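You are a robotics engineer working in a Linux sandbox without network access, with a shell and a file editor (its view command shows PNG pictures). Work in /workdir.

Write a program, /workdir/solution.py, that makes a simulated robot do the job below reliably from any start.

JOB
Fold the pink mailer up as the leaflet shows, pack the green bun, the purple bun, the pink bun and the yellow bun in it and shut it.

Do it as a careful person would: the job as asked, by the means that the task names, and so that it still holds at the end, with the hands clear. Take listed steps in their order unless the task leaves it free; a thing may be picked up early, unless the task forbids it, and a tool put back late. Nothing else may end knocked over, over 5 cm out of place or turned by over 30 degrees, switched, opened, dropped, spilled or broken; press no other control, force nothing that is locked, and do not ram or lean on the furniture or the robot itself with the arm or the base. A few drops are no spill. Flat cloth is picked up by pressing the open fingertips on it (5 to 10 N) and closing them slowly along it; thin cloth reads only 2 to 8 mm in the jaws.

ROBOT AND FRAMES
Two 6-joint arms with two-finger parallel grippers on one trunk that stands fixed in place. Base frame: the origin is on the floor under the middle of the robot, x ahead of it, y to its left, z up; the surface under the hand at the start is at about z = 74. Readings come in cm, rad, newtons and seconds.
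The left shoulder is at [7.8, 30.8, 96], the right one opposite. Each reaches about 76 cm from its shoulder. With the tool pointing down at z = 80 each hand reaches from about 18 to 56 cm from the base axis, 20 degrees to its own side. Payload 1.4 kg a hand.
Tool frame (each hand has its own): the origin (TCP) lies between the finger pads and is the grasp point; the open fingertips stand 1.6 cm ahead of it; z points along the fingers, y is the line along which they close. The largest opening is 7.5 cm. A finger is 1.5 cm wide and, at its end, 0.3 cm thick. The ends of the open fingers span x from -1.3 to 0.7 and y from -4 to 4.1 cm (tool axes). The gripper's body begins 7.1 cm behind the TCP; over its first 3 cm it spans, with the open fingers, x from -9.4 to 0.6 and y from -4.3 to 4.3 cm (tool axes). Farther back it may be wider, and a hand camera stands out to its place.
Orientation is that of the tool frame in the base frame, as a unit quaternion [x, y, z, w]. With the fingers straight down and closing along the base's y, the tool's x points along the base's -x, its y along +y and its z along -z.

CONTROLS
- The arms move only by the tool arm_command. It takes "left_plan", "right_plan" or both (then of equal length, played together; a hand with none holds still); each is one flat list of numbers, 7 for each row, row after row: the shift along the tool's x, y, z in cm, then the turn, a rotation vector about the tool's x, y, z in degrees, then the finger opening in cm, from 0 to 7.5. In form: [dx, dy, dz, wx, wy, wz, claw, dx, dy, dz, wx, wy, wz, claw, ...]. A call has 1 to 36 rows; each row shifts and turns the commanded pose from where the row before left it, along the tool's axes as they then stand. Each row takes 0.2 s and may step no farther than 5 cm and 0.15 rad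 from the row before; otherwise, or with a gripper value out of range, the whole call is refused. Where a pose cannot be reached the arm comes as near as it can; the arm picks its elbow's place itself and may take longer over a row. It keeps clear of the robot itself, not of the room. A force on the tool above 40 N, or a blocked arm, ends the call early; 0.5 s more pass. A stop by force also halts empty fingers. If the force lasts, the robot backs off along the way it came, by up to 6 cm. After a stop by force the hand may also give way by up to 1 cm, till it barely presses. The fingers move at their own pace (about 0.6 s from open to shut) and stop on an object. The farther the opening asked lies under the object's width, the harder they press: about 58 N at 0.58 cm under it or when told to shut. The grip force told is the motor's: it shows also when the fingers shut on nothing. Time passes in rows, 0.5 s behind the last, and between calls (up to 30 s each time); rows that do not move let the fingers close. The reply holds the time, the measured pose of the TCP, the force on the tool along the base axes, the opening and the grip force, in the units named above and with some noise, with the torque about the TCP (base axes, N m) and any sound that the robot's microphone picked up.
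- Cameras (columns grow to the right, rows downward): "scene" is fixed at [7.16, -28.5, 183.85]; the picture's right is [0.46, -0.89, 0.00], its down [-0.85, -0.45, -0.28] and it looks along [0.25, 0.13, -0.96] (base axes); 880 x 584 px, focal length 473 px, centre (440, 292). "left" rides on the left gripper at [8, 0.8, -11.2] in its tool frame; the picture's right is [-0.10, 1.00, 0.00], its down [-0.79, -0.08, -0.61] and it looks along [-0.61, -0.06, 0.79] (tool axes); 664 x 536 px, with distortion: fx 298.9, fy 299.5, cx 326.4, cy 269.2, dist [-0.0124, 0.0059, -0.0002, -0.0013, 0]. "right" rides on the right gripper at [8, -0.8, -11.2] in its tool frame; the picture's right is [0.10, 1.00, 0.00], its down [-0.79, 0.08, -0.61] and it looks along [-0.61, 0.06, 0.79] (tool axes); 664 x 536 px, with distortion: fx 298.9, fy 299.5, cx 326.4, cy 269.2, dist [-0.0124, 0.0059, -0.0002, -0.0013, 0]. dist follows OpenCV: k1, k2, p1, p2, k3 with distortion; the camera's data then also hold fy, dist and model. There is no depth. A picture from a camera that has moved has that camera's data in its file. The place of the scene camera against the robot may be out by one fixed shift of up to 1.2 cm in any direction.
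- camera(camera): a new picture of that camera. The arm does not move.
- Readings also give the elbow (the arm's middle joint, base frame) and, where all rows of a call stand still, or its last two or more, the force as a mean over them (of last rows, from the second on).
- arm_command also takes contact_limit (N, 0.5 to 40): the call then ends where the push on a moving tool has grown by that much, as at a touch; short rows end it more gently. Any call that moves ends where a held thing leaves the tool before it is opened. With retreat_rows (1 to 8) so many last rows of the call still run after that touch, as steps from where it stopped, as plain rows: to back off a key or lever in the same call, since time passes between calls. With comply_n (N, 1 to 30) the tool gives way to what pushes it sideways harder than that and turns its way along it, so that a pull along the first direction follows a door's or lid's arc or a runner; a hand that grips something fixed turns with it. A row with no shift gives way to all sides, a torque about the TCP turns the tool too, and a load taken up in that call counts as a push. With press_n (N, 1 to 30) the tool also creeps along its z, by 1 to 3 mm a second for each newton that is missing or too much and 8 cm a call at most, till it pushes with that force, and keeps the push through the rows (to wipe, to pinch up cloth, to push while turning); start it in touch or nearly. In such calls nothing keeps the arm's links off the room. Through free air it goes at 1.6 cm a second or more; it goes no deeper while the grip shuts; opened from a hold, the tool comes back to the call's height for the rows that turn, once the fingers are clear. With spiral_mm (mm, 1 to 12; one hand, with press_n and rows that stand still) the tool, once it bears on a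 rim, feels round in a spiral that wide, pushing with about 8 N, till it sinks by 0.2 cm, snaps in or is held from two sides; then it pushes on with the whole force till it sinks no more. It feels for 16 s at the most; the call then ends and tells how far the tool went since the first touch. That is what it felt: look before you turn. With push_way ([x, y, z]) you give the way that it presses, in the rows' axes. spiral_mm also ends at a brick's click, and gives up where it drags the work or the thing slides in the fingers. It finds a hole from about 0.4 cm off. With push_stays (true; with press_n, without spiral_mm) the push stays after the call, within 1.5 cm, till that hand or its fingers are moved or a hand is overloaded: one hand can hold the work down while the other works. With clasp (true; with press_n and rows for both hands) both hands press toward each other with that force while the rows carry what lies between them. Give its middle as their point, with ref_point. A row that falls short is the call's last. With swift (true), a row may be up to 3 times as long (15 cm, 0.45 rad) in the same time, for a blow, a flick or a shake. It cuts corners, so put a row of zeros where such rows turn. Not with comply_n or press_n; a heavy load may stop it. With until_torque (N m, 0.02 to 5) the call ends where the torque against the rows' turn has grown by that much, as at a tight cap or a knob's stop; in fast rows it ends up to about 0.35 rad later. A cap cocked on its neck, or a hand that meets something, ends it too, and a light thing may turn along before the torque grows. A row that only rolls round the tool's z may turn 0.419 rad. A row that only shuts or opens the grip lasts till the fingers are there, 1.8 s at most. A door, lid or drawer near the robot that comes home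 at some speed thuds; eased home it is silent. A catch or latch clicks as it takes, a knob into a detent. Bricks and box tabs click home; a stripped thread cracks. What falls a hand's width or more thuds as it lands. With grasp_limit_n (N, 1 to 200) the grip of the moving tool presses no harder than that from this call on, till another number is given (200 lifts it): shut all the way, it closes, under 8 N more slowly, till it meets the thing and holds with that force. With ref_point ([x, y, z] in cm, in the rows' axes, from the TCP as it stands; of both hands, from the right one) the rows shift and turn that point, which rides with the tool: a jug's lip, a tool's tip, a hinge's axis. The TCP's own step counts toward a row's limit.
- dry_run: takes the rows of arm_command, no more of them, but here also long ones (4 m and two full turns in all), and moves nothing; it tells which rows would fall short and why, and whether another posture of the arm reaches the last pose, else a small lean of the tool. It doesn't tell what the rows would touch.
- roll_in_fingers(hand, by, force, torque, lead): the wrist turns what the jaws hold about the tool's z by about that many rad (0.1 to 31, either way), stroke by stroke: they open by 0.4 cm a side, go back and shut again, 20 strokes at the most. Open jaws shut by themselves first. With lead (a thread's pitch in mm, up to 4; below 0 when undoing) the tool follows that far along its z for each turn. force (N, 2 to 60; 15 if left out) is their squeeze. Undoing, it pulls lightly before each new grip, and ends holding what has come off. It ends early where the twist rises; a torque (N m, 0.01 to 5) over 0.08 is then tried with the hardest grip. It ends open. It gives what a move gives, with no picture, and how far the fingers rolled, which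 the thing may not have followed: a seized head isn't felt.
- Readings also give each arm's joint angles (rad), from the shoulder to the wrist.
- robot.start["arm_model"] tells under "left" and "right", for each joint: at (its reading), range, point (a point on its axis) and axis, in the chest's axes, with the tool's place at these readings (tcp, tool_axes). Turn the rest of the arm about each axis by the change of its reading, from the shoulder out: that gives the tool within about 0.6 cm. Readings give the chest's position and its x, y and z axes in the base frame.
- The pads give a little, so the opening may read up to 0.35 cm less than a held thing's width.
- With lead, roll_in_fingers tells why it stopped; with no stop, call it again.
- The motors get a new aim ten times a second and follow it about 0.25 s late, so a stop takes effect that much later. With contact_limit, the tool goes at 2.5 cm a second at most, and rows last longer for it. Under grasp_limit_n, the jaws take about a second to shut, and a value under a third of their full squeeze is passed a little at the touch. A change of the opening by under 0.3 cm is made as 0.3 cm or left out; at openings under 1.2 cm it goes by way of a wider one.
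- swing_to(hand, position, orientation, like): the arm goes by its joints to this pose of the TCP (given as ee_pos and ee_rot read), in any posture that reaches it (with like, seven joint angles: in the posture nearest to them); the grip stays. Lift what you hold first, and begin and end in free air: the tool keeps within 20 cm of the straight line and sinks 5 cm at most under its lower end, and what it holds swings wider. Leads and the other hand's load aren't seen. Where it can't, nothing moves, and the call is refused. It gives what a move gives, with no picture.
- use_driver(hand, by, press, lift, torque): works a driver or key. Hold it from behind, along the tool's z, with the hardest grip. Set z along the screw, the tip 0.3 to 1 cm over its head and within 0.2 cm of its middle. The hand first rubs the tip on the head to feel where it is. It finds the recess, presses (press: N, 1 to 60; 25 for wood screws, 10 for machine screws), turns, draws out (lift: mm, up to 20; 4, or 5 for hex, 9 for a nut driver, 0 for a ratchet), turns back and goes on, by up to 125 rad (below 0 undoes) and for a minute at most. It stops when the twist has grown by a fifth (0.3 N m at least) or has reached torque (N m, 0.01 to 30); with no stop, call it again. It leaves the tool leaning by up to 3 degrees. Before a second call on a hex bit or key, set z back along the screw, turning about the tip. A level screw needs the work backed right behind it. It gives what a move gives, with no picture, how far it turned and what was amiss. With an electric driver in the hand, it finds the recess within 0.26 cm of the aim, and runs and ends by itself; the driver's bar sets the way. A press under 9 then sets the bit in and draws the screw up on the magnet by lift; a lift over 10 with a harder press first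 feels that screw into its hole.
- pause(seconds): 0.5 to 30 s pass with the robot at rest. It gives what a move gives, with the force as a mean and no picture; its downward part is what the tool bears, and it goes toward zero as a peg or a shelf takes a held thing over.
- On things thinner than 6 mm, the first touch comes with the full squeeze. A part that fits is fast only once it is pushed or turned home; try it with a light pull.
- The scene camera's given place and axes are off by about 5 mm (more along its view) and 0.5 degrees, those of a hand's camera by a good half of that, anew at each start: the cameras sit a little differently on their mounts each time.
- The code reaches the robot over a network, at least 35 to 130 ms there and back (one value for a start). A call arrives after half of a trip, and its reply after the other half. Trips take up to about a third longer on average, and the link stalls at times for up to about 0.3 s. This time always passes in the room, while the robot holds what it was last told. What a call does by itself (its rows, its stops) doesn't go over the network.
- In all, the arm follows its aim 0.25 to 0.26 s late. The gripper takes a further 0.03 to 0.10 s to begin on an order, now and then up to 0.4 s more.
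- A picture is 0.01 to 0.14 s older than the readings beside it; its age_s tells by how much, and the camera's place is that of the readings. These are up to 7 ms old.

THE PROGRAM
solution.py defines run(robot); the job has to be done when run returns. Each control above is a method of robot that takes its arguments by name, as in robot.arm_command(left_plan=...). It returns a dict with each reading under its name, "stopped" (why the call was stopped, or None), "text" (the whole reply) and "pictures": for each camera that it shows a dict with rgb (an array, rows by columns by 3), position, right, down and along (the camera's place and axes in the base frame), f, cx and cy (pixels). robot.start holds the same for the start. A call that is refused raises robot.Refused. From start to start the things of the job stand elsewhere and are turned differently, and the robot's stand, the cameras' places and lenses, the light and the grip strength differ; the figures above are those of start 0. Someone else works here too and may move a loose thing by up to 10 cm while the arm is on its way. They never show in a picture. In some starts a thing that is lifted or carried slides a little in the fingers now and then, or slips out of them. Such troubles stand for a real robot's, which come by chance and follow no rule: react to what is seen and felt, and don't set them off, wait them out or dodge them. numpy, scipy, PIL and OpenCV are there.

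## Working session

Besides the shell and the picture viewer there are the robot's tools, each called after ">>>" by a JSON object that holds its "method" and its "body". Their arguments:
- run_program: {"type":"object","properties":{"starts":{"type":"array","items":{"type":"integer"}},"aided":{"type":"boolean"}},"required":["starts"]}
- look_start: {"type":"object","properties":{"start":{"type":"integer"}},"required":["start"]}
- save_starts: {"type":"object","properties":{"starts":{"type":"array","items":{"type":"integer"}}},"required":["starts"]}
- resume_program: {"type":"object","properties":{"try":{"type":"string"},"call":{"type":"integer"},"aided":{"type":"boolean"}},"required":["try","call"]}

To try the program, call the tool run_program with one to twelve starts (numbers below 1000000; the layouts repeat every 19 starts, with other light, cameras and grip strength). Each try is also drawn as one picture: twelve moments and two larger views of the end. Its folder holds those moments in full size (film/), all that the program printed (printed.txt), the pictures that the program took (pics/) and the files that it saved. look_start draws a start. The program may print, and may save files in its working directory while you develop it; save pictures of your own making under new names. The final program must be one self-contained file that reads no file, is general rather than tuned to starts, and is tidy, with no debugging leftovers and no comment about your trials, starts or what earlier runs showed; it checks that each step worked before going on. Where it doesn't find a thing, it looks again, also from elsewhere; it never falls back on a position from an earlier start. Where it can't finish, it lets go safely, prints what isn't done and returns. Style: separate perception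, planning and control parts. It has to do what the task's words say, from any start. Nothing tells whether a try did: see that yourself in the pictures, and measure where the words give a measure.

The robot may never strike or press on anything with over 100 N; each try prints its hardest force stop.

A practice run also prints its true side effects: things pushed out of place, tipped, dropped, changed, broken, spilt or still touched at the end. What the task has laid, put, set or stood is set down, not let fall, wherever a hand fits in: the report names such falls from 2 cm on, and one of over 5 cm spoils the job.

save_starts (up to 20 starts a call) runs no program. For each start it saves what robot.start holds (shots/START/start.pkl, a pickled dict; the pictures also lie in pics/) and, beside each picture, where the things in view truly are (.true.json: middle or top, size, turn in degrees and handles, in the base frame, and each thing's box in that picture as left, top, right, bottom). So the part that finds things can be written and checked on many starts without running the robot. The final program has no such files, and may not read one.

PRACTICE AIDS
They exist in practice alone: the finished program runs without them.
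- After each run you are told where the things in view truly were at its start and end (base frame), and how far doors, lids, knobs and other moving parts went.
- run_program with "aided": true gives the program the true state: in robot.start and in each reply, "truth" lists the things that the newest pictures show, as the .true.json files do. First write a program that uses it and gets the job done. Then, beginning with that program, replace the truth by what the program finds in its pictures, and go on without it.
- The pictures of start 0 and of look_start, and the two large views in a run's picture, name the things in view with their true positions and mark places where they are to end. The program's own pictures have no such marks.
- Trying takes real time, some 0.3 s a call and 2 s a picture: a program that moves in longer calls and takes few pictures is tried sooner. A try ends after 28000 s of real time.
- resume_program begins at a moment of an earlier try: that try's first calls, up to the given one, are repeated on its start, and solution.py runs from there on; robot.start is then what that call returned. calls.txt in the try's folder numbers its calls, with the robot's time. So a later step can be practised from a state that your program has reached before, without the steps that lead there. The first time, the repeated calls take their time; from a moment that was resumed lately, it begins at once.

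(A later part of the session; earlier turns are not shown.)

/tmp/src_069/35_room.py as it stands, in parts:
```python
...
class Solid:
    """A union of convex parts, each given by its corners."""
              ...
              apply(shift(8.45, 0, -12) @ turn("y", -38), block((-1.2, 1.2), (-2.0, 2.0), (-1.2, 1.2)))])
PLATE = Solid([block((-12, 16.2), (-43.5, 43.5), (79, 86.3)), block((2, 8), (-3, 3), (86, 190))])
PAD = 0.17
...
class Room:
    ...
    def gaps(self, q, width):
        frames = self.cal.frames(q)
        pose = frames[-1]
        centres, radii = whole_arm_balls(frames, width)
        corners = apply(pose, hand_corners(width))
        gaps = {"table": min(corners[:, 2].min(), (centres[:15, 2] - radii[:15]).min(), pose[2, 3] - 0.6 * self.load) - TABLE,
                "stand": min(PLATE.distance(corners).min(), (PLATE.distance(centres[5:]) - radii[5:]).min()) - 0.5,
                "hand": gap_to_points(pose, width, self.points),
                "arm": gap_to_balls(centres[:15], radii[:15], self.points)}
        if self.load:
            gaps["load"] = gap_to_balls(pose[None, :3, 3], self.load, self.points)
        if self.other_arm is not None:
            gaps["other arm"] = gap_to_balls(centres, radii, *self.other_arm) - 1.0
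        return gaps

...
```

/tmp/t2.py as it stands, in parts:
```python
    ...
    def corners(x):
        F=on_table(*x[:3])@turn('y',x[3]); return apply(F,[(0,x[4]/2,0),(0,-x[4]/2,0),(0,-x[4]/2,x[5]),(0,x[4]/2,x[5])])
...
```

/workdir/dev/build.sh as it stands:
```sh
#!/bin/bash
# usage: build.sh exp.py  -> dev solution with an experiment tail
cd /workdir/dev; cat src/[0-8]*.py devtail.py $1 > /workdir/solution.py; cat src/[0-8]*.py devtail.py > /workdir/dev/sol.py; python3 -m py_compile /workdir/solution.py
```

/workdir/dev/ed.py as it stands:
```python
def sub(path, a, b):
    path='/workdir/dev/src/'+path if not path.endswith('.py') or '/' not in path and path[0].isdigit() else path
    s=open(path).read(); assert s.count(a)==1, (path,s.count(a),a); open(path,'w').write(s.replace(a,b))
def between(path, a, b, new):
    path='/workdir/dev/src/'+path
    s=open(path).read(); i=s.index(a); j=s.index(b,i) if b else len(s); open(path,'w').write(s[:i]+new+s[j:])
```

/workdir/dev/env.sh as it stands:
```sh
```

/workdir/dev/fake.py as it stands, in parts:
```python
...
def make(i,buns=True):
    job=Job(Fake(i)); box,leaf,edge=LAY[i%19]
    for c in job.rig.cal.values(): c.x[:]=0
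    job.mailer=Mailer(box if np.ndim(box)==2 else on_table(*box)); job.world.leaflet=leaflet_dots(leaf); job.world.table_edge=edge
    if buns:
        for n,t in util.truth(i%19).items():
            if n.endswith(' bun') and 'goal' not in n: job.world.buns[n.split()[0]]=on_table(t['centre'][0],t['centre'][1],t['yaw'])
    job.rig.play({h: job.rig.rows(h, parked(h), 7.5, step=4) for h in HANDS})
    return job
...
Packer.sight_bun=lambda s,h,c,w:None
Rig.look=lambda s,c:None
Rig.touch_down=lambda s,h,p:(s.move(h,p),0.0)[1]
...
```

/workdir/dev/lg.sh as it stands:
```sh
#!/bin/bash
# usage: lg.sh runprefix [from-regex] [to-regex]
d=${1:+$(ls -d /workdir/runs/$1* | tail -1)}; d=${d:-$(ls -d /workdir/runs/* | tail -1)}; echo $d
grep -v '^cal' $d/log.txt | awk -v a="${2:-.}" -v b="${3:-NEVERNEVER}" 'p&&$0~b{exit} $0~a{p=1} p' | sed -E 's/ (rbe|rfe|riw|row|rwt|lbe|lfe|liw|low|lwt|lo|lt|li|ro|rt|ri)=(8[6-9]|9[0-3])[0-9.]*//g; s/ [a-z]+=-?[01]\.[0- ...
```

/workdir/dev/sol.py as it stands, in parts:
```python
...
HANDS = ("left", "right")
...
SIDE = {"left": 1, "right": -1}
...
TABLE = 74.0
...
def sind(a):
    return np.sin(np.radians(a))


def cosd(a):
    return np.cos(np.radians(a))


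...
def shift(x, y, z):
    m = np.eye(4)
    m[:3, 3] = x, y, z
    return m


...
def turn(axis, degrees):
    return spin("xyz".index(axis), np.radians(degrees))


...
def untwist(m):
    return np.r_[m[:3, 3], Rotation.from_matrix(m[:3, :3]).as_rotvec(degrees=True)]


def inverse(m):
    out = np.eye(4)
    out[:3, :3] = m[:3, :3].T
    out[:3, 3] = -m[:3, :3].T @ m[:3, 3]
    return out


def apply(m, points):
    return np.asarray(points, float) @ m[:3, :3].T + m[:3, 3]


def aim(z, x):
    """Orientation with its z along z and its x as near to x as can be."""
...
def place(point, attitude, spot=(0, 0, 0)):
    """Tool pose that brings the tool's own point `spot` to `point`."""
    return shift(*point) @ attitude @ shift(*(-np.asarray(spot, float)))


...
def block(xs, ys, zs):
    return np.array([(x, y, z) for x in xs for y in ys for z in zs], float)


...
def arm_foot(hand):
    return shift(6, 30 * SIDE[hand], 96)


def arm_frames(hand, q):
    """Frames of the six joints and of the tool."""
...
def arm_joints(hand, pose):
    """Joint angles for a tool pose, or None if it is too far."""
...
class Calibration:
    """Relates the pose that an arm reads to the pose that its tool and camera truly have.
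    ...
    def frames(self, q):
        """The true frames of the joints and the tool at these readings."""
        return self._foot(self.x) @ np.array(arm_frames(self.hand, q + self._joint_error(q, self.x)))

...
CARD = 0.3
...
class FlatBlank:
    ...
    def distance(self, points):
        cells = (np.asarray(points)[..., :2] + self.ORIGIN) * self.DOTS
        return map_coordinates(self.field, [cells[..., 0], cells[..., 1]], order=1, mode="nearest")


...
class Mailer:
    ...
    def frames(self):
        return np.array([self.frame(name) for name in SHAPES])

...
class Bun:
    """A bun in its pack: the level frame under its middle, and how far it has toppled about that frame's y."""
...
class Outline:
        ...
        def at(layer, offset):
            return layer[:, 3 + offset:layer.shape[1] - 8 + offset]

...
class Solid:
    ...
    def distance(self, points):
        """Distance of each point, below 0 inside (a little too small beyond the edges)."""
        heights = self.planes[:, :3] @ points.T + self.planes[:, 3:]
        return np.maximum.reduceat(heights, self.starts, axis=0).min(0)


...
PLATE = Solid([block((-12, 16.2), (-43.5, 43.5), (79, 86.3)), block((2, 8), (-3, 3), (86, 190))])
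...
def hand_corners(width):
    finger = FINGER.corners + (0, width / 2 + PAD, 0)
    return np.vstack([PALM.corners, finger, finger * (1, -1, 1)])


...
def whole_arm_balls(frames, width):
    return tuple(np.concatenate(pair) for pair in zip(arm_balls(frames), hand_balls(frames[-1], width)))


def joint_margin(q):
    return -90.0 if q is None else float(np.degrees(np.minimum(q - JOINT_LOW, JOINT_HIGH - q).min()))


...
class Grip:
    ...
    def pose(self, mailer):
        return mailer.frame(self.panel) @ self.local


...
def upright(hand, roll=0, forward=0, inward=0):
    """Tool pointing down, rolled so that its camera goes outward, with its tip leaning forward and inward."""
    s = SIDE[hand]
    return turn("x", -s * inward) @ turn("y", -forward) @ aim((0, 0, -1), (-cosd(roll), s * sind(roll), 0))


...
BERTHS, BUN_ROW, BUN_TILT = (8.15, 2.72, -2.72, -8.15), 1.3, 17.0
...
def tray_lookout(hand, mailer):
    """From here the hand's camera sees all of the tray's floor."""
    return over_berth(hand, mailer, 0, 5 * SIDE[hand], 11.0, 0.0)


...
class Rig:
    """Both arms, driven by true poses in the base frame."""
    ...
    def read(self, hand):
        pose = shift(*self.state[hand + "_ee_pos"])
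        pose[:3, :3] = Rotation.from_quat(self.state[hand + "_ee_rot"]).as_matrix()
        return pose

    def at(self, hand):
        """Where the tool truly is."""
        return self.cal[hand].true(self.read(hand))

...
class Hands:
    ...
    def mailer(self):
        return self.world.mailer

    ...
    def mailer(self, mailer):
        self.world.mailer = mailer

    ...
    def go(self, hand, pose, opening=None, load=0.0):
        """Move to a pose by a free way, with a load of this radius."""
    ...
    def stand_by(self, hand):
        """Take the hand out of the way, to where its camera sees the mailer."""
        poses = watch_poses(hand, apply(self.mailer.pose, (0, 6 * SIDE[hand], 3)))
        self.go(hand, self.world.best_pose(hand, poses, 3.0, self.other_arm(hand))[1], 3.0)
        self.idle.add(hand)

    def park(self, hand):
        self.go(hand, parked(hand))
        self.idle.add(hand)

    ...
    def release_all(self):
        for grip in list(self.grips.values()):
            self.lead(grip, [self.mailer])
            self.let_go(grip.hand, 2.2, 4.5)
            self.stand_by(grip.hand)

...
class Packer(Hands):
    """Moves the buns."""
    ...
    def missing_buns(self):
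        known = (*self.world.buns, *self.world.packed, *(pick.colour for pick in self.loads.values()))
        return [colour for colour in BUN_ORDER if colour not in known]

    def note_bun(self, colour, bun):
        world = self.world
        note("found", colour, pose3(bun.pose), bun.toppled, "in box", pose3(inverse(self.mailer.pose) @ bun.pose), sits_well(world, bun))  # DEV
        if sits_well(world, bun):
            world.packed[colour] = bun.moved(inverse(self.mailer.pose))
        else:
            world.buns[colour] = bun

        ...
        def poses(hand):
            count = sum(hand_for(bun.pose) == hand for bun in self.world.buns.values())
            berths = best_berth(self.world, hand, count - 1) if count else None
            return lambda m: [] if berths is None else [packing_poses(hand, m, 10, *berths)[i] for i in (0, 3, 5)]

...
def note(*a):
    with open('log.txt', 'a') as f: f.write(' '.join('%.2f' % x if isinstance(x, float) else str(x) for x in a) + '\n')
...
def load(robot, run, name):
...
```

```bash
cd /workdir/dev; . ./env.sh; cat > x1.py <<'E'
@guarded
def run(robot):
    job=load(robot,'069_start2','lock_right_end'); rig=job.rig; job.release_all()
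    for hand in HANDS:
      job.park(hand); s=SIDE[hand]
      for (x,y,z),head,lean,way in (((38,48,76.8),37,48,(-1,0,0)),((38,40,76.8),0,48,(-1,0,0)),((36,30,78),0,20,(-1,0,0)),((30,20,78),90,0,(-1,0,0)),((30,20,84),-90,0,(-1,0,0)),((30,0,80),0,0,(-1,0,0)),((36,0,78),0,50,(-1,0,0)),
                                ((14,60,80),0,0,(0,-1,0)),((12,12,97),0,0,(0,0,-1)),((12,45,97),0,0,(0,0,-1)),((30,30,92),0,0,(-1,0,0)),((34,34,88),0,40,(-1,0,0))):
        if hand=='right' and x!=38: continue
        p0=place((x,y*s,z),turn('z',head*s)@upright(hand,0,lean)); poses=[shift(*np.array(way)*(1,s,1)*0.6*i)@p0 for i in range(34)]
        last=rig.aim[hand]; flat=[]
        for p in poses:
            flat+=[*map(float,untwist(inverse(last)@p)),7.5]; last=p
        r=robot.dry_run(**{hand+'_plan':flat}); m=re.search(r'row (\d+): ([^;]*);',r['text'])
        if m:
            q=arm_joints(hand,poses[int(m.group(1))-1]); cal=Calibration(hand,np.eye(4)); cal.x[:]=0
            fr=cal.frames(q); c,rad=whole_arm_balls(fr,7.5); cor=apply(fr[-1],hand_corners(7.5))
            note(hand,(x,y,z),head,lean,m.group(0),'corner gap %.2f'%PLATE.distance(cor).min(),cor[PLATE.distance(cor).argmin()],hand_corners(7.5)[PLATE.distance(cor).argmin()],'ball gap %.2f'%(PLATE.distance(c[5:])-rad[5:]).min(),(PLATE.distance(c[5:])-rad[5:]).argmin()+5,'margin %.0f'%joint_margin(q))
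        else: note(hand,(x,y,z),r['text'][:200])
E
./build.sh x1.py
```

```text
(no output)
```

>>> {"method": "resume_program", "body": {"try": "069_start2", "call": 323}}

```text
start 2: the program ran to its end; ended at 538 s after 19 calls; force stops 0; side effects: none; picture: runs/071_start2/film.png
truly, at the start (base frame, cm): pink mailer middle [31.2, -12.6, 74.1], turned -102.0 degrees; green bun middle [57.6, 16.4, 76.0], turned 72.0 degrees; pink mailer inside top [31.6, -12.7, 74.3], turned -102.0 degrees; purple bun middle [42.4, 16.6, 76.0], turned -47.0 degrees; pink bun middle [39.6, -37.9, 76.0], turned 109.0 degrees; yellow bun middle [44.9, -57.9, 76.0], turned -37.0 degrees; pink mailer right outer wall middle [27.8, -28.3, 74.1], turned to -0.0 degrees (shut 90.0, open 0.0); pink mailer right wall top middle [27.1, -31.7, 74.1], turned to -0.0 degrees (shut 90.0, open 0.0); pink mailer right back ear middle [36.0, -28.8, 74.1], turned to 0.0 degrees (shut 90.0, open 0.0); pink mailer right inner wall middle [26.4, -35.0, 74.1], turned to -0.0 degrees (shut 90.0, open 0.0); pink mailer right front ear middle [20.1, -25.3, 74.1], turned to -0.0 degrees (shut 90.0, open 0.0); pink mailer right lid wing middle [44.3, -29.8, 74.1], turned to 0.0 degrees (shut 90.0, open 0.0); pink mailer back wall middle [39.3, -14.4, 74.1], turned to -0.0 degrees (shut 90.0, open 0.0); pink mailer front wall middle [23.1, -10.9, 74.1], turned to 0.0 degrees (shut 90.0, open 0.0); pink mailer lid middle [47.3, -16.1, 74.1], turned to -0.0 degrees (shut 90.0, open 0.0); pink mailer left inner wall middle [36.0, 9.7, 74.1], turned to -0.0 degrees (shut 90.0, open 0.0)
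truly, at the end (base frame, cm): pink mailer middle [34.9, 3.4, 74.1], turned -87.0 degrees; green bun middle [30.2, 47.0, 76.0], turned 129.0 degrees; pink mailer inside top [35.3, 3.4, 74.3], turned -87.0 degrees; purple bun middle [42.5, 44.6, 76.0], turned 0.0 degrees; pink bun middle [35.9, -40.0, 76.0], turned 111.0 degrees; yellow bun middle [44.9, -57.9, 76.0], turned -37.0 degrees; pink mailer left lid wing middle [39.4, 17.7, 85.4], turned to 1.3 degrees (shut 90.0, open 0.0); pink mailer left wall top middle [34.1, 15.9, 80.5], turned to 88.8 degrees (shut 90.0, open 0.0); pink mailer left front ear middle [31.2, 15.7, 77.2], turned to 89.4 degrees (shut 90.0, open 0.0); pink mailer left outer wall middle [34.1, 16.2, 77.3], turned to 89.6 degrees (shut 90.0, open 0.0); pink mailer left inner wall middle [34.1, 15.5, 77.4], turned to 90.5 degrees (shut 90.0, open 0.0); pink mailer right lid wing middle [41.1, -10.3, 85.4], turned to 0.0 degrees (shut 90.0, open 0.0); pink mailer right wall top middle [35.6, -9.1, 80.4], turned to 93.9 degrees (shut 90.0, open 0.0); pink mailer right outer wall middle [35.7, -9.4, 77.3], turned to 89.6 degrees (shut 90.0, open 0.0); pink mailer right inner wall middle [35.6, -8.7, 77.3], turned to 85.5 degrees (shut 90.0, open 0.0); pink mailer right back ear middle [38.6, -8.9, 77.2], turned to 89.4 degrees (shut 90.0, open 0.0)
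truly, parts that move: pink mailer right outer wall turns from 90 (shut) to 0 (open) degrees: -0 at the start, -0 to 89.6 on the way, 89.6 at the end; pink mailer right wall top turns from 90 (shut) to 0 (open) degrees: -0 at the start, -0 to 93.9 on the way, 93.9 at the end; pink mailer right back ear turns from 90 (shut) to 0 (open) degrees: 0 at the start, 0 to 89.4 on the way, 89.4 at the end; pink mailer right inner wall turns from 90 (shut) to 0 (open) degrees: -0 at the start, -0 to 85.5 on the way, 85.5 at the end; pink mailer right front ear turns from 90 (shut) to 0 (open) degrees: -0 at the start, -0 to -0 on the way, -0 at the end; pink mailer right lid wing turns from 90 (shut) to 0 (open) degrees: 0 at the start, 0 to 0 on the way, 0 at the end; pink mailer back wall turns from 90 (shut) to 0 (open) degrees: -0 at the start, -0 to 89.3 on the way, 89.3 at the end; pink mailer front wall turns from 90 (shut) to 0 (open) degrees: 0 at the start, 0 to 89.4 on the way, 89.4 at the end
```

```bash
cd /workdir/dev; . ./env.sh; W=260 ./lg.sh 071 | tail -30
```

```text
/workdir/runs/071_start2
t528 #324 led w 0.23 l p -5.2 9.3 5.2 e -0.02 0.03 0.10 F -1 1 1 | 
left (38, 48, 76.8) 37 48 row 15: the arm would meet the robot's body; corner gap -0.33 [15.87 40.16 79.83] [  8.24   2.   -13.68] ball gap -0.59 27 margin 10
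left (38, 40, 76.8) 0 48 row 12: the arm would meet the robot's body; corner gap -0.49 [15.71 38.   79.83] [  8.24  -2.   -13.68] ball gap -1.66 27 margin 8
left (36, 30, 78) 0 20 row 12: the arm would meet the robot's body; corner gap -0.30 [15.7 28.  86. ] [ 10.13  -2.   -12.21] ball gap -1.14 27 margin 23
left (30, 20, 78) 90 0 row 17: the arm would meet the robot's body; corner gap -2.32 [13.88 29.2  82.2 ] [-9.2   6.52 -4.2 ] ball gap -3.85 19 margin 7
left (30, 20, 84) -90 0 row 20: the arm would meet the robot's body; corner gap -1.82 [14.38 18.7  82.4 ] [-1.3  -4.22  1.6 ] ball gap -3.35 16 margin 29
left (30, 0, 80) 0 0 row 23: the arm would meet the robot's body; corner gap -1.00 [ 6.67 -2.   92.21] [ 10.13  -2.   -12.21] ball gap -2.00 27 margin 50
left (36, 0, 78) 0 50 row 8: the arm would meet the robot's body; corner gap -0.18 [16.02 -2.   80.48] [  8.24  -2.   -13.68] ball gap -1.31 27 margin 45
left (14, 60, 80) 0 0 row 23: the arm would meet the robot's body; corner gap -2.32 [13.35 41.18 83.  ] [ 0.65 -5.62 -3.  ] ball gap -3.60 21 margin 28
left (12, 12, 97) 0 0 row 17: the arm would meet the robot's body; corner gap -0.50 [13.3  15.92 85.8 ] [-1.3   3.92  1.6 ] ball gap -0.80 15 margin 37
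left (12, 45, 97) 0 0 row 18: the arm would meet the robot's body; corner gap -1.10 [13.3  41.08 85.2 ] [-1.3  -3.92  1.6 ] ball gap -1.40 16 margin 32
left (30, 30, 92) 0 0 row 19: the arm would meet the robot's body; corner gap 4.10 [18.55 33.92 90.4 ] [0.65 3.92 1.6 ] ball gap 3.80 15 margin 23
left (34, 34, 88) 0 40 row 16: the arm would meet the robot's body; corner gap 4.04 [11.74 32.   90.34] [  8.66  -2.   -10.32] ball gap 2.87 27 margin 14
right (38, 48, 76.8) 37 48 row 16: the arm would meet the robot's body; corner gap -0.83 [ 15.27 -40.16  79.83] [  8.24  -2.   -13.68] ball gap -1.19 27 margin 9
right (38, 40, 76.8) 0 48 row 12: the arm would meet the robot's body; corner gap -0.49 [ 15.71 -42.    79.83] [  8.24  -2.   -13.68] ball gap -1.66 27 margin 8
```

```bash
cd /workdir/dev; . ./env.sh; cat > /tmp/e.py <<'E'
from ed import *
sub('35_room.py','''PLATE = Solid([block((-12, 16.2), (-43.5, 43.5), (79, 86.3)), block((2, 8), (-3, 3), (86, 190))])''',
'''SHOULDER = np.array([(5.8 * cosd(a), 5.8 * sind(a), z) for a in range(0, 360, 45) for z in (-10, 6)])
PLATE = Solid([block((-12, 16.2), (-43.5, 43.5), (79, 86.3)), block((2, 8), (-3, 3), (86, 190))] + [apply(arm_foot(h), SHOULDER) for h in HANDS])''')
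sub('35_room.py','''        corners = apply(pose, hand_corners(width))
        gaps = {"table": min(corners[:, 2].min(), (centres[:15, 2] - radii[:15]).min(), pose[2, 3] - 0.6 * self.load) - TABLE,
                "stand": min(PLATE.distance(corners).min(), (PLATE.distance(centres[5:]) - radii[5:]).min()) - 0.5,
''','''        corners, as_read = hand_corners(width), arm_frames(self.cal.hand, q)
        gaps = {"table": min(apply(pose, corners)[:, 2].min(), (centres[:15, 2] - radii[:15]).min(), pose[2, 3] - 0.6 * self.load) - TABLE,
                "stand": min(PLATE.distance(apply(as_read[-1], corners)).min() - 1.0,
                             (PLATE.distance(whole_arm_balls(as_read, width)[0][5:]) - radii[5:]).min()),
''')
E
python3 /tmp/e.py; ./build.sh x_data.py; sed -i 's/^        for n,t in util.truth(i%19).items():/        for n,t in util.truth(i%19).items():/; s/job.world.buns\[n.split()\[0\]\]=on_table(t\[.centre.\]\[0\],t\[.centre.\]\[1\],t\[.yaw.\])/job.world.buns[n.split()[0]]=Bun(on_table(t["centre"][0],t["centre"][1],t["yaw"]))/' fake.py
python3 - <<'E'
s=open('/workdir/dev/fake.py').read()
s=s.replace("Rig.look=lambda s,c:None","""def ftray(s,hand):
    t=s.rig.at(hand)@shift(0,0,7); y=(inverse(s.mailer.pose)@t)[1,3]
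    s.go(hand,tray_lookout(hand,s.mailer),7.5); s.note_bun(s.missing_buns()[0],Bun(s.mailer.pose@shift(BUN_ROW,y,CARD))); s.stand_by(hand)
Packer.look_into_tray=ftray
Rig.look=lambda s,c:None""")
open('/workdir/dev/fake.py','w').write(s)
E
nproc; (for i in "0 1 2 3 4" "5 6 7 8 9" "10 11 12 13 14" "15 16 17 18"; do python3 fake.py $i > "/tmp/fake_${i%% *}.txt" & done; wait); cat /tmp/fake_0.txt /tmp/fake_5.txt /tmp/fake_10.txt /tmp/fake_15.txt | cut -c1-200
```

```text
2
0 ok t 721 calls 373 cpu 103
     ## raise the front and back walls 0 stand [36  8 10] [36.  8. 10.] 0.17
1 ok t 716 calls 373 cpu 94
     ## raise the front and back walls 0 stand [36  8 10] [36.  8. 10.] 0.17
2 ok t 714 calls 373 cpu 102
     ## raise the front and back walls 0 stand [36  8 10] [36.  8. 10.] 0.17
3 ok t 710 calls 362 cpu 109
     ## raise the front and back walls 0 stand [36  8 10] [36.  8. 10.] 0.17
4 ok t 714 calls 373 cpu 76
     ## raise the front and back walls 0 stand [36  8 10] [36.  8. 10.] 0.17
5 ok t 684 calls 351 cpu 112
     ## raise the front and back walls 0 stand [36  8 10] [36.  8. 10.] 0.17
6 ok t 736 calls 384 cpu 104
     ## raise the front and back walls 0 stand [36  8 10] [36.  8. 10.] 0.17
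7 ok t 706 calls 362 cpu 91
     ## raise the front and back walls 0 !! joint margin left 1.82 ['raise_walls', 'lift_back_wall', 'lift_off', 'nudge', 'move']
     stand [36  8 10] [36.  8. 10.] 0.17
8 ok t 717 calls 369 cpu 96
     ## raise the front and back walls 0 stand [36  8 10] [36.  8. 10.] 0.17
9 ok t 729 calls 373 cpu 83
     ## raise the front and back walls 0 stand [36  8 10] [36.  8. 10.] 0.17
10 ok t 718 calls 372 cpu 96
     ## raise the front and back walls 0 stand [36  8 10] [36.  8. 10.] 0.17
11 ok t 724 calls 373 cpu 102
     ## raise the front and back walls 0 stand [36  8 10] [36.  8. 10.] 0.17
12 ok t 725 calls 373 cpu 106
     ## raise the front and back walls 0 stand [36  8 10] [36.  8. 10.] 0.17
13 ok t 727 calls 384 cpu 107
     ## raise the front and back walls 0 stand [36  8 10] [36.  8. 10.] 0.17
14 ok t 753 calls 390 cpu 78
     ## raise the front and back walls 0 stand [36  8 10] [36.  8. 10.] 0.17
15 ok t 743 calls 384 cpu 114
     ## raise the front and back walls 0 stand [36  8 10] [36.  8. 10.] 0.17
16 ok t 730 calls 384 cpu 106
     ## raise the front and back walls 0 stand [36  8 10] [36.  8. 10.] 0.17
17 ok t 743 calls 384 cpu 105
     ## raise the front and back walls 0 stand [36  8 10] [36.  8. 10.] 0.17
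18 ok t 703 calls 362 cpu 106
     ## raise the front and back walls 0 stand [36  8 10] [36.  8. 10.] 0.17
```

>>> {"method": "resume_program", "body": {"try": "069_start2", "call": 323, "aided": true}}

```text
start 2: the program ran to its end; ended at 883 s after 259 calls; force stops 0; side effects: purple bun was let fall 4 cm into its place; picture: runs/072_start2/film.png
truly, at the start (base frame, cm): pink mailer middle [31.2, -12.6, 74.1], turned -102.0 degrees; green bun middle [57.6, 16.4, 76.0], turned 72.0 degrees; pink mailer inside top [31.6, -12.7, 74.3], turned -102.0 degrees; purple bun middle [42.4, 16.6, 76.0], turned -47.0 degrees; pink bun middle [39.6, -37.9, 76.0], turned 109.0 degrees; yellow bun middle [44.9, -57.9, 76.0], turned -37.0 degrees; pink mailer right outer wall middle [27.8, -28.3, 74.1], turned to -0.0 degrees (shut 90.0, open 0.0); pink mailer right wall top middle [27.1, -31.7, 74.1], turned to -0.0 degrees (shut 90.0, open 0.0); pink mailer right back ear middle [36.0, -28.8, 74.1], turned to 0.0 degrees (shut 90.0, open 0.0); pink mailer right inner wall middle [26.4, -35.0, 74.1], turned to -0.0 degrees (shut 90.0, open 0.0); pink mailer right front ear middle [20.1, -25.3, 74.1], turned to -0.0 degrees (shut 90.0, open 0.0); pink mailer right lid wing middle [44.3, -29.8, 74.1], turned to 0.0 degrees (shut 90.0, open 0.0); pink mailer back wall middle [39.3, -14.4, 74.1], turned to -0.0 degrees (shut 90.0, open 0.0); pink mailer front wall middle [23.1, -10.9, 74.1], turned to 0.0 degrees (shut 90.0, open 0.0); pink mailer lid middle [47.3, -16.1, 74.1], turned to -0.0 degrees (shut 90.0, open 0.0); pink mailer left inner wall middle [36.0, 9.7, 74.1], turned to -0.0 degrees (shut 90.0, open 0.0)
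truly, at the end (base frame, cm): pink mailer middle [31.0, -3.6, 74.1], turned -90.0 degrees; green bun middle [33.9, 12.3, 76.4], turned -96.0 degrees; pink mailer inside top [31.4, -3.6, 74.3], turned -90.0 degrees; purple bun middle [31.2, -3.9, 76.3], turned -72.0 degrees; pink bun middle [32.3, 4.9, 76.3], turned 177.0 degrees; yellow bun middle [40.1, -27.8, 76.4], turned -23.0 degrees; pink mailer right lid wing middle [36.4, -17.6, 85.4], turned to 0.0 degrees (shut 90.0, open 0.0); pink mailer right wall top middle [31.1, -16.1, 80.4], turned to 93.6 degrees (shut 90.0, open 0.0); pink mailer tuck flap middle [36.5, -3.6, 93.2], turned to -0.0 degrees (shut 90.0, open 0.0); pink mailer right front ear middle [28.2, -16.2, 77.2], turned to 89.4 degrees (shut 90.0, open 0.0); pink mailer left lid wing middle [36.1, 10.4, 85.4], turned to 1.3 degrees (shut 90.0, open 0.0); pink mailer right outer wall middle [31.1, -16.5, 77.3], turned to 89.6 degrees (shut 90.0, open 0.0); pink mailer right inner wall middle [31.1, -15.8, 77.3], turned to 85.7 degrees (shut 90.0, open 0.0); pink mailer left wall top middle [30.9, 8.9, 80.4], turned to 94.8 degrees (shut 90.0, open 0.0); pink mailer lid middle [36.3, -3.6, 85.4], turned to -0.7 degrees (shut 90.0, open 0.0); pink mailer right back ear middle [34.0, -16.1, 77.2], turned to 89.4 degrees (shut 90.0, open 0.0)
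truly, parts that move: pink mailer right outer wall turns from 90 (shut) to 0 (open) degrees: -0 at the start, -0 to 89.6 on the way, 89.6 at the end; pink mailer right wall top turns from 90 (shut) to 0 (open) degrees: -0 at the start, -0 to 93.8 on the way, 93.6 at the end; pink mailer right back ear turns from 90 (shut) to 0 (open) degrees: 0 at the start, 0 to 89.4 on the way, 89.4 at the end; pink mailer right inner wall turns from 90 (shut) to 0 (open) degrees: -0 at the start, -0 to 85.7 on the way, 85.7 at the end; pink mailer right front ear turns from 90 (shut) to 0 (open) degrees: -0 at the start, -0 to 89.4 on the way, 89.4 at the end; pink mailer right lid wing turns from 90 (shut) to 0 (open) degrees: 0 at the start, 0 to 0 on the way, 0 at the end; pink mailer back wall turns from 90 (shut) to 0 (open) degrees: -0 at the start, -0 to 89.4 on the way, 89.4 at the end; pink mailer front wall turns from 90 (shut) to 0 (open) degrees: 0 at the start, 0 to 89.6 on the way, 89.5 at the end
```

```bash
cd /workdir/dev; . ./env.sh; W=150 ./lg.sh 072 | grep -v ' see \|^sight' | tail -70
```

```text
t581 #364 bun w 4.78 f 5.9 l p -1.3 47.8 3.7 e -0.02 0.04 0.08 F -0 0 0 | (31.6 -0.4 0) fw=89.6
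    green bun [30.1, 47.0, 76.0] in box [-1.5 47.4  2. ] yaw 38 tilt 0
siding green 0.71 32.00 45.00 -90.0
t591 #370 set w 4.78 l p -0.7 44.9 3.4 e 0.12 0.19 0.18 F -0 -1 4 | (31.6 -0.4 0) fw=89.6
    green bun [30.6, 44.3, 76.4] in box [-1.  44.7  2.4] yaw 0 tilt 90
pick green 0.95 -12 90 0 False
t628 #393 bun w 4.78 f 6.2 l p -0.8 45.4 3.7 e 0.05 -0.00 0.12 F 0 -0 0 | (31.6 -0.4 0) fw=89.6
    green bun [30.5, 44.3, 76.4] in box [-1.1 44.7  2.4] yaw -14 tilt 90
siding green 0.68 32.00 45.00 90.0
  !! call 395 ['stopped in row 5 (left hand): the held thing left the tool; the commanded pose is now the measured one']
XX Setback('the arm was stopped: stopped in row 5 (left hand): the held thing left the tool; the commanded pose is now the measured one') <lambda>:274
    green bun [30.8, 45.4, 76.4] in box [-0.8 45.8  2.4] yaw -14 tilt 90
    purple bun [42.5, 44.6, 76.0] in box [10.9 45.   2. ] yaw 0 tilt 0
    pink bun [35.9, -40.0, 76.0] in box [  4.3 -39.6   2. ] yaw 21 tilt 0
    yellow bun [44.9, -57.9, 76.0] in box [ 13.3 -57.5   2. ] yaw -37 tilt 0
pick green 0.98 0 0 0 False
t663 #423 bun w 4.00 f 4.9 l p -0.3 46.1 3.4 e 0.07 -0.05 -0.11 F -0 -0 0 | (31.6 -0.4 0) fw=89.6
    green bun [30.8, 45.5, 76.4] in box [-0.8 45.9  2.4] yaw -31 tilt 90
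siding green 0.86 32.00 45.00 -90.0
t668 #427 set w 4.00 l p -1.1 45.2 3.4 e 0.04 0.07 0.08 F 1 -0 3 | (31.6 -0.4 0) fw=89.6
    green bun [30.2, 44.5, 76.4] in box [-1.4 44.9  2.4] yaw 30 tilt 90
pick yellow 0.81 48 0 90 False
XX Setback('the yellow bun is not where it was') topple:2716 tidy:2398 pick_bun:2351 sight_bun:2337
    green bun [30.2, 44.5, 76.4] in box [-1.4 44.9  2.4] yaw 30 tilt 90
    purple bun [42.5, 44.6, 76.0] in box [10.9 45.   2. ] yaw 0 tilt 0
    pink bun [35.9, -40.0, 76.0] in box [  4.3 -39.6   2. ] yaw 21 tilt 0
    yellow bun [44.9, -57.9, 76.0] in box [ 13.3 -57.5   2. ] yaw -37 tilt 0
pick green 0.98 0 0 0 False
t738 #477 bun w 3.98 f 6.3 l p -1.1 45.3 3.4 e 0.03 0.08 -0.10 F -0 -0 1 | (31.6 -0.4 0)
    green bun [30.2, 44.5, 76.4] in box [-1.4 44.9  2.4] yaw -20 tilt 90
  !! call 480 ['stopped in row 8 (left hand): the held thing left the tool; the commanded pose is now the measured one']
XX Setback('the arm was stopped: stopped in row 8 (left hand): the held thing left the tool; the commanded pose is now the measured one') put:2725 mov
    green bun [32.9, 16.7, 76.4] in box [ 1.3 17.1  2.4] yaw 5 tilt 90
    purple bun [42.5, 44.6, 76.0] in box [10.9 45.   2. ] yaw 0 tilt 0
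    pink bun [35.9, -40.0, 76.0] in box [  4.3 -39.6   2. ] yaw 21 tilt 0
    yellow bun [44.9, -57.9, 76.0] in box [ 13.3 -57.5   2. ] yaw -37 tilt 0
    green bun [32.9, 16.7, 76.4] in box [ 1.3 17.1  2.4] yaw 5 tilt 90
    purple bun [42.5, 44.6, 76.0] in box [10.9 45.   2. ] yaw 0 tilt 0
    pink bun [35.9, -40.0, 76.0] in box [  4.3 -39.6   2. ] yaw 21 tilt 0
    yellow bun [44.9, -57.9, 76.0] in box [ 13.3 -57.5   2. ] yaw -37 tilt 0
pick purple 1.00 0 0 0 False
t774 #507 bun w 4.78 f 4.8 l p 10.8 45.1 3.4 e -0.12 0.11 -0.09 F -0 -0 1 | (31.6 -0.4 0) fw=89.6 riw=85.5
    purple bun [42.5, 44.7, 76.0] in box [10.9 45.1  2. ] yaw 0 tilt 0
t788 #513 set w 4.78 l p -0.3 -3.2 8.2 e 0.03 0.02 0.07 F 0 1 0 | (31.6 -4.0 1) bw=89.4 fw=89.6 riw=85.5
    green bun [33.9, 11.5, 76.4] in box [ 2.57 15.46  2.4 ] yaw -4 tilt 90
    purple bun [32.0, -4.3, 76.3] in box [ 0.39 -0.31  2.3 ] yaw 17 tilt 0
    pink bun [35.9, -40.0, 76.0] in box [  3.67 -36.07   2.  ] yaw 20 tilt 0
    yellow bun [44.9, -57.9, 76.0] in box [ 12.36 -54.12   2.  ] yaw -38 tilt 0
pick pink 1.00 0 0 0 False
t812 #532 bun w 4.78 f 6.4 r p 3.8 -36.7 3.4 e 0.18 0.03 -0.06 F -0 0 0 | (31.6 -4.0 1) riw=85.5
    pink bun [35.9, -40.1, 76.0] in box [  3.67 -36.17   2.  ] yaw 20 tilt 0
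t828 #540 set w 4.76 r p 0.3 8.0 5.0 e 0.14 0.14 0.83 F -1 -4 28 | (31.6 -3.9 1 tilt6) bw=89.4 fw=89.6 liw=83.9 lwt=95.4 riw=85.6
  !! call 542 ['right hand out of reach, approached as far as the arm can: row 5 (row 5: the arm would meet the other arm; short by 1.0 cm and 0.0 rad
    green bun [33.9, 12.3, 76.4] in box [ 2.9 15.9  2.4] yaw -6 tilt 90
    purple bun [31.2, -3.9, 76.3] in box [ 0.2 -0.3  2.3] yaw 18 tilt 0
    pink bun [32.3, 4.9, 76.3] in box [1.3 8.5 2.3] yaw -3 tilt 0
    yellow bun [44.9, -57.9, 76.0] in box [ 13.9 -54.3   2. ] yaw -37 tilt 0
pick yellow 0.98 0 0 0 False
t855 #559 bun w 4.78 f 5.4 r p 13.3 -55.2 3.4 e -0.11 -0.04 -0.11 F 0 -0 1 | (31.0 -3.6 0) bw=89.4 fw=89.5 liw=84.5 lwt=94.8
    yellow bun [44.9, -57.8, 76.0] in box [ 13.9 -54.2   2. ] yaw -37 tilt 0
  !! call 561 ['heard: thud', 'stopped in row 12 (right hand): the held thing left the tool; the commanded pose is now the measured one']
XX Setback('the arm was stopped: stopped in row 12 (right hand): the held thing left the tool; the commanded pose is now the measured one') put:2725 g
    green bun [33.9, 12.3, 76.4] in box [ 2.9 15.9  2.4] yaw -6 tilt 90
    purple bun [31.2, -3.9, 76.3] in box [ 0.2 -0.3  2.3] yaw 18 tilt 0
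    pink bun [32.3, 4.9, 76.3] in box [1.3 8.5 2.3] yaw -3 tilt 0
    yellow bun [40.1, -27.8, 76.4] in box [  9.1 -24.2   2.4] yaw -23 tilt 90
    green bun [33.9, 12.3, 76.4] in box [ 2.9 15.9  2.4] yaw -6 tilt 90
    purple bun [31.2, -3.9, 76.3] in box [ 0.2 -0.3  2.3] yaw 18 tilt 0
    pink bun [32.3, 4.9, 76.3] in box [1.3 8.5 2.3] yaw -3 tilt 0
    yellow bun [40.1, -27.8, 76.4] in box [  9.1 -24.2   2.4] yaw -23 tilt 90
```

```bash
cd /workdir/dev; ls; wc -l src/*; cat build.sh env.sh lg.sh ed.py
```

```text
__pycache__
build.sh
cal1.py
cal2.py
cal3.py
cal4.py
devtail.py
e1.py
e10.py
e2.py
e3.py
e4.py
e5.py
e6.py
e7.py
e8.py
e9.py
ed.py
env.sh
ex1.py
ex2.py
ex3.py
ex4.py
fake.py
fit2_011_start10.pkl
fit2_011_start13.pkl
fit_011_start10.pkl
fit_011_start13.pkl
flat.py
fz.py
kin.py
layouts.pkl
lg.sh
mont.py
sol.py
src
util.py
vis.py
x1.py
x_data.py
x_full.py
x_pack.py
xlib.py
   121 src/00_geometry.py
   132 src/10_arm.py
   161 src/20_mailer.py
   176 src/30_vision.py
   208 src/32_track.py
    51 src/33_things.py
    92 src/34_buns.py
   170 src/35_room.py
   310 src/37_plan.py
   141 src/38_planbuns.py
   153 src/40_control.py
   264 src/50_hands.py
   304 src/60_fold.py
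   165 src/70_pack.py
    70 src/75_shut.py
    83 src/80_job.py
  2601 total
#!/bin/bash
# usage: build.sh exp.py  -> dev solution with an experiment tail
cd /workdir/dev; cat src/[0-8]*.py devtail.py $1 > /workdir/solution.py; cat src/[0-8]*.py devtail.py > /workdir/dev/sol.py; python3 -m py_compile /workdir/solution.py
#!/bin/bash
# usage: lg.sh runprefix [from-regex] [to-regex]
d=${1:+$(ls -d /workdir/runs/$1* | tail -1)}; d=${d:-$(ls -d /workdir/runs/* | tail -1)}; echo $d
grep -v '^cal' $d/log.txt | awk -v a="${2:-.}" -v b="${3:-NEVERNEVER}" 'p&&$0~b{exit} $0~a{p=1} p' | sed -E 's/ (rbe|rfe|riw|row|rwt|lbe|lfe|liw|low|lwt|lo|lt|li|ro|rt|ri)=(8[6-9]|9[0-3])[0-9.]*//g; s/ [a-z]+=-?[01]\.[0-9]//g; s/np.float64\(([-0-9]*\.[0-9][0-9])[0-9]*\)/\1/g; s/ r [-0-9.]+ [-0-9.]+ [-0-9.]+ F/ F/' | cut -c1-${W:-200}
def sub(path, a, b):
    path='/workdir/dev/src/'+path if not path.endswith('.py') or '/' not in path and path[0].isdigit() else path
    s=open(path).read(); assert s.count(a)==1, (path,s.count(a),a); open(path,'w').write(s.replace(a,b))
def between(path, a, b, new):
    path='/workdir/dev/src/'+path
    s=open(path).read(); i=s.index(a); j=s.index(b,i) if b else len(s); open(path,'w').write(s[:i]+new+s[j:])
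```

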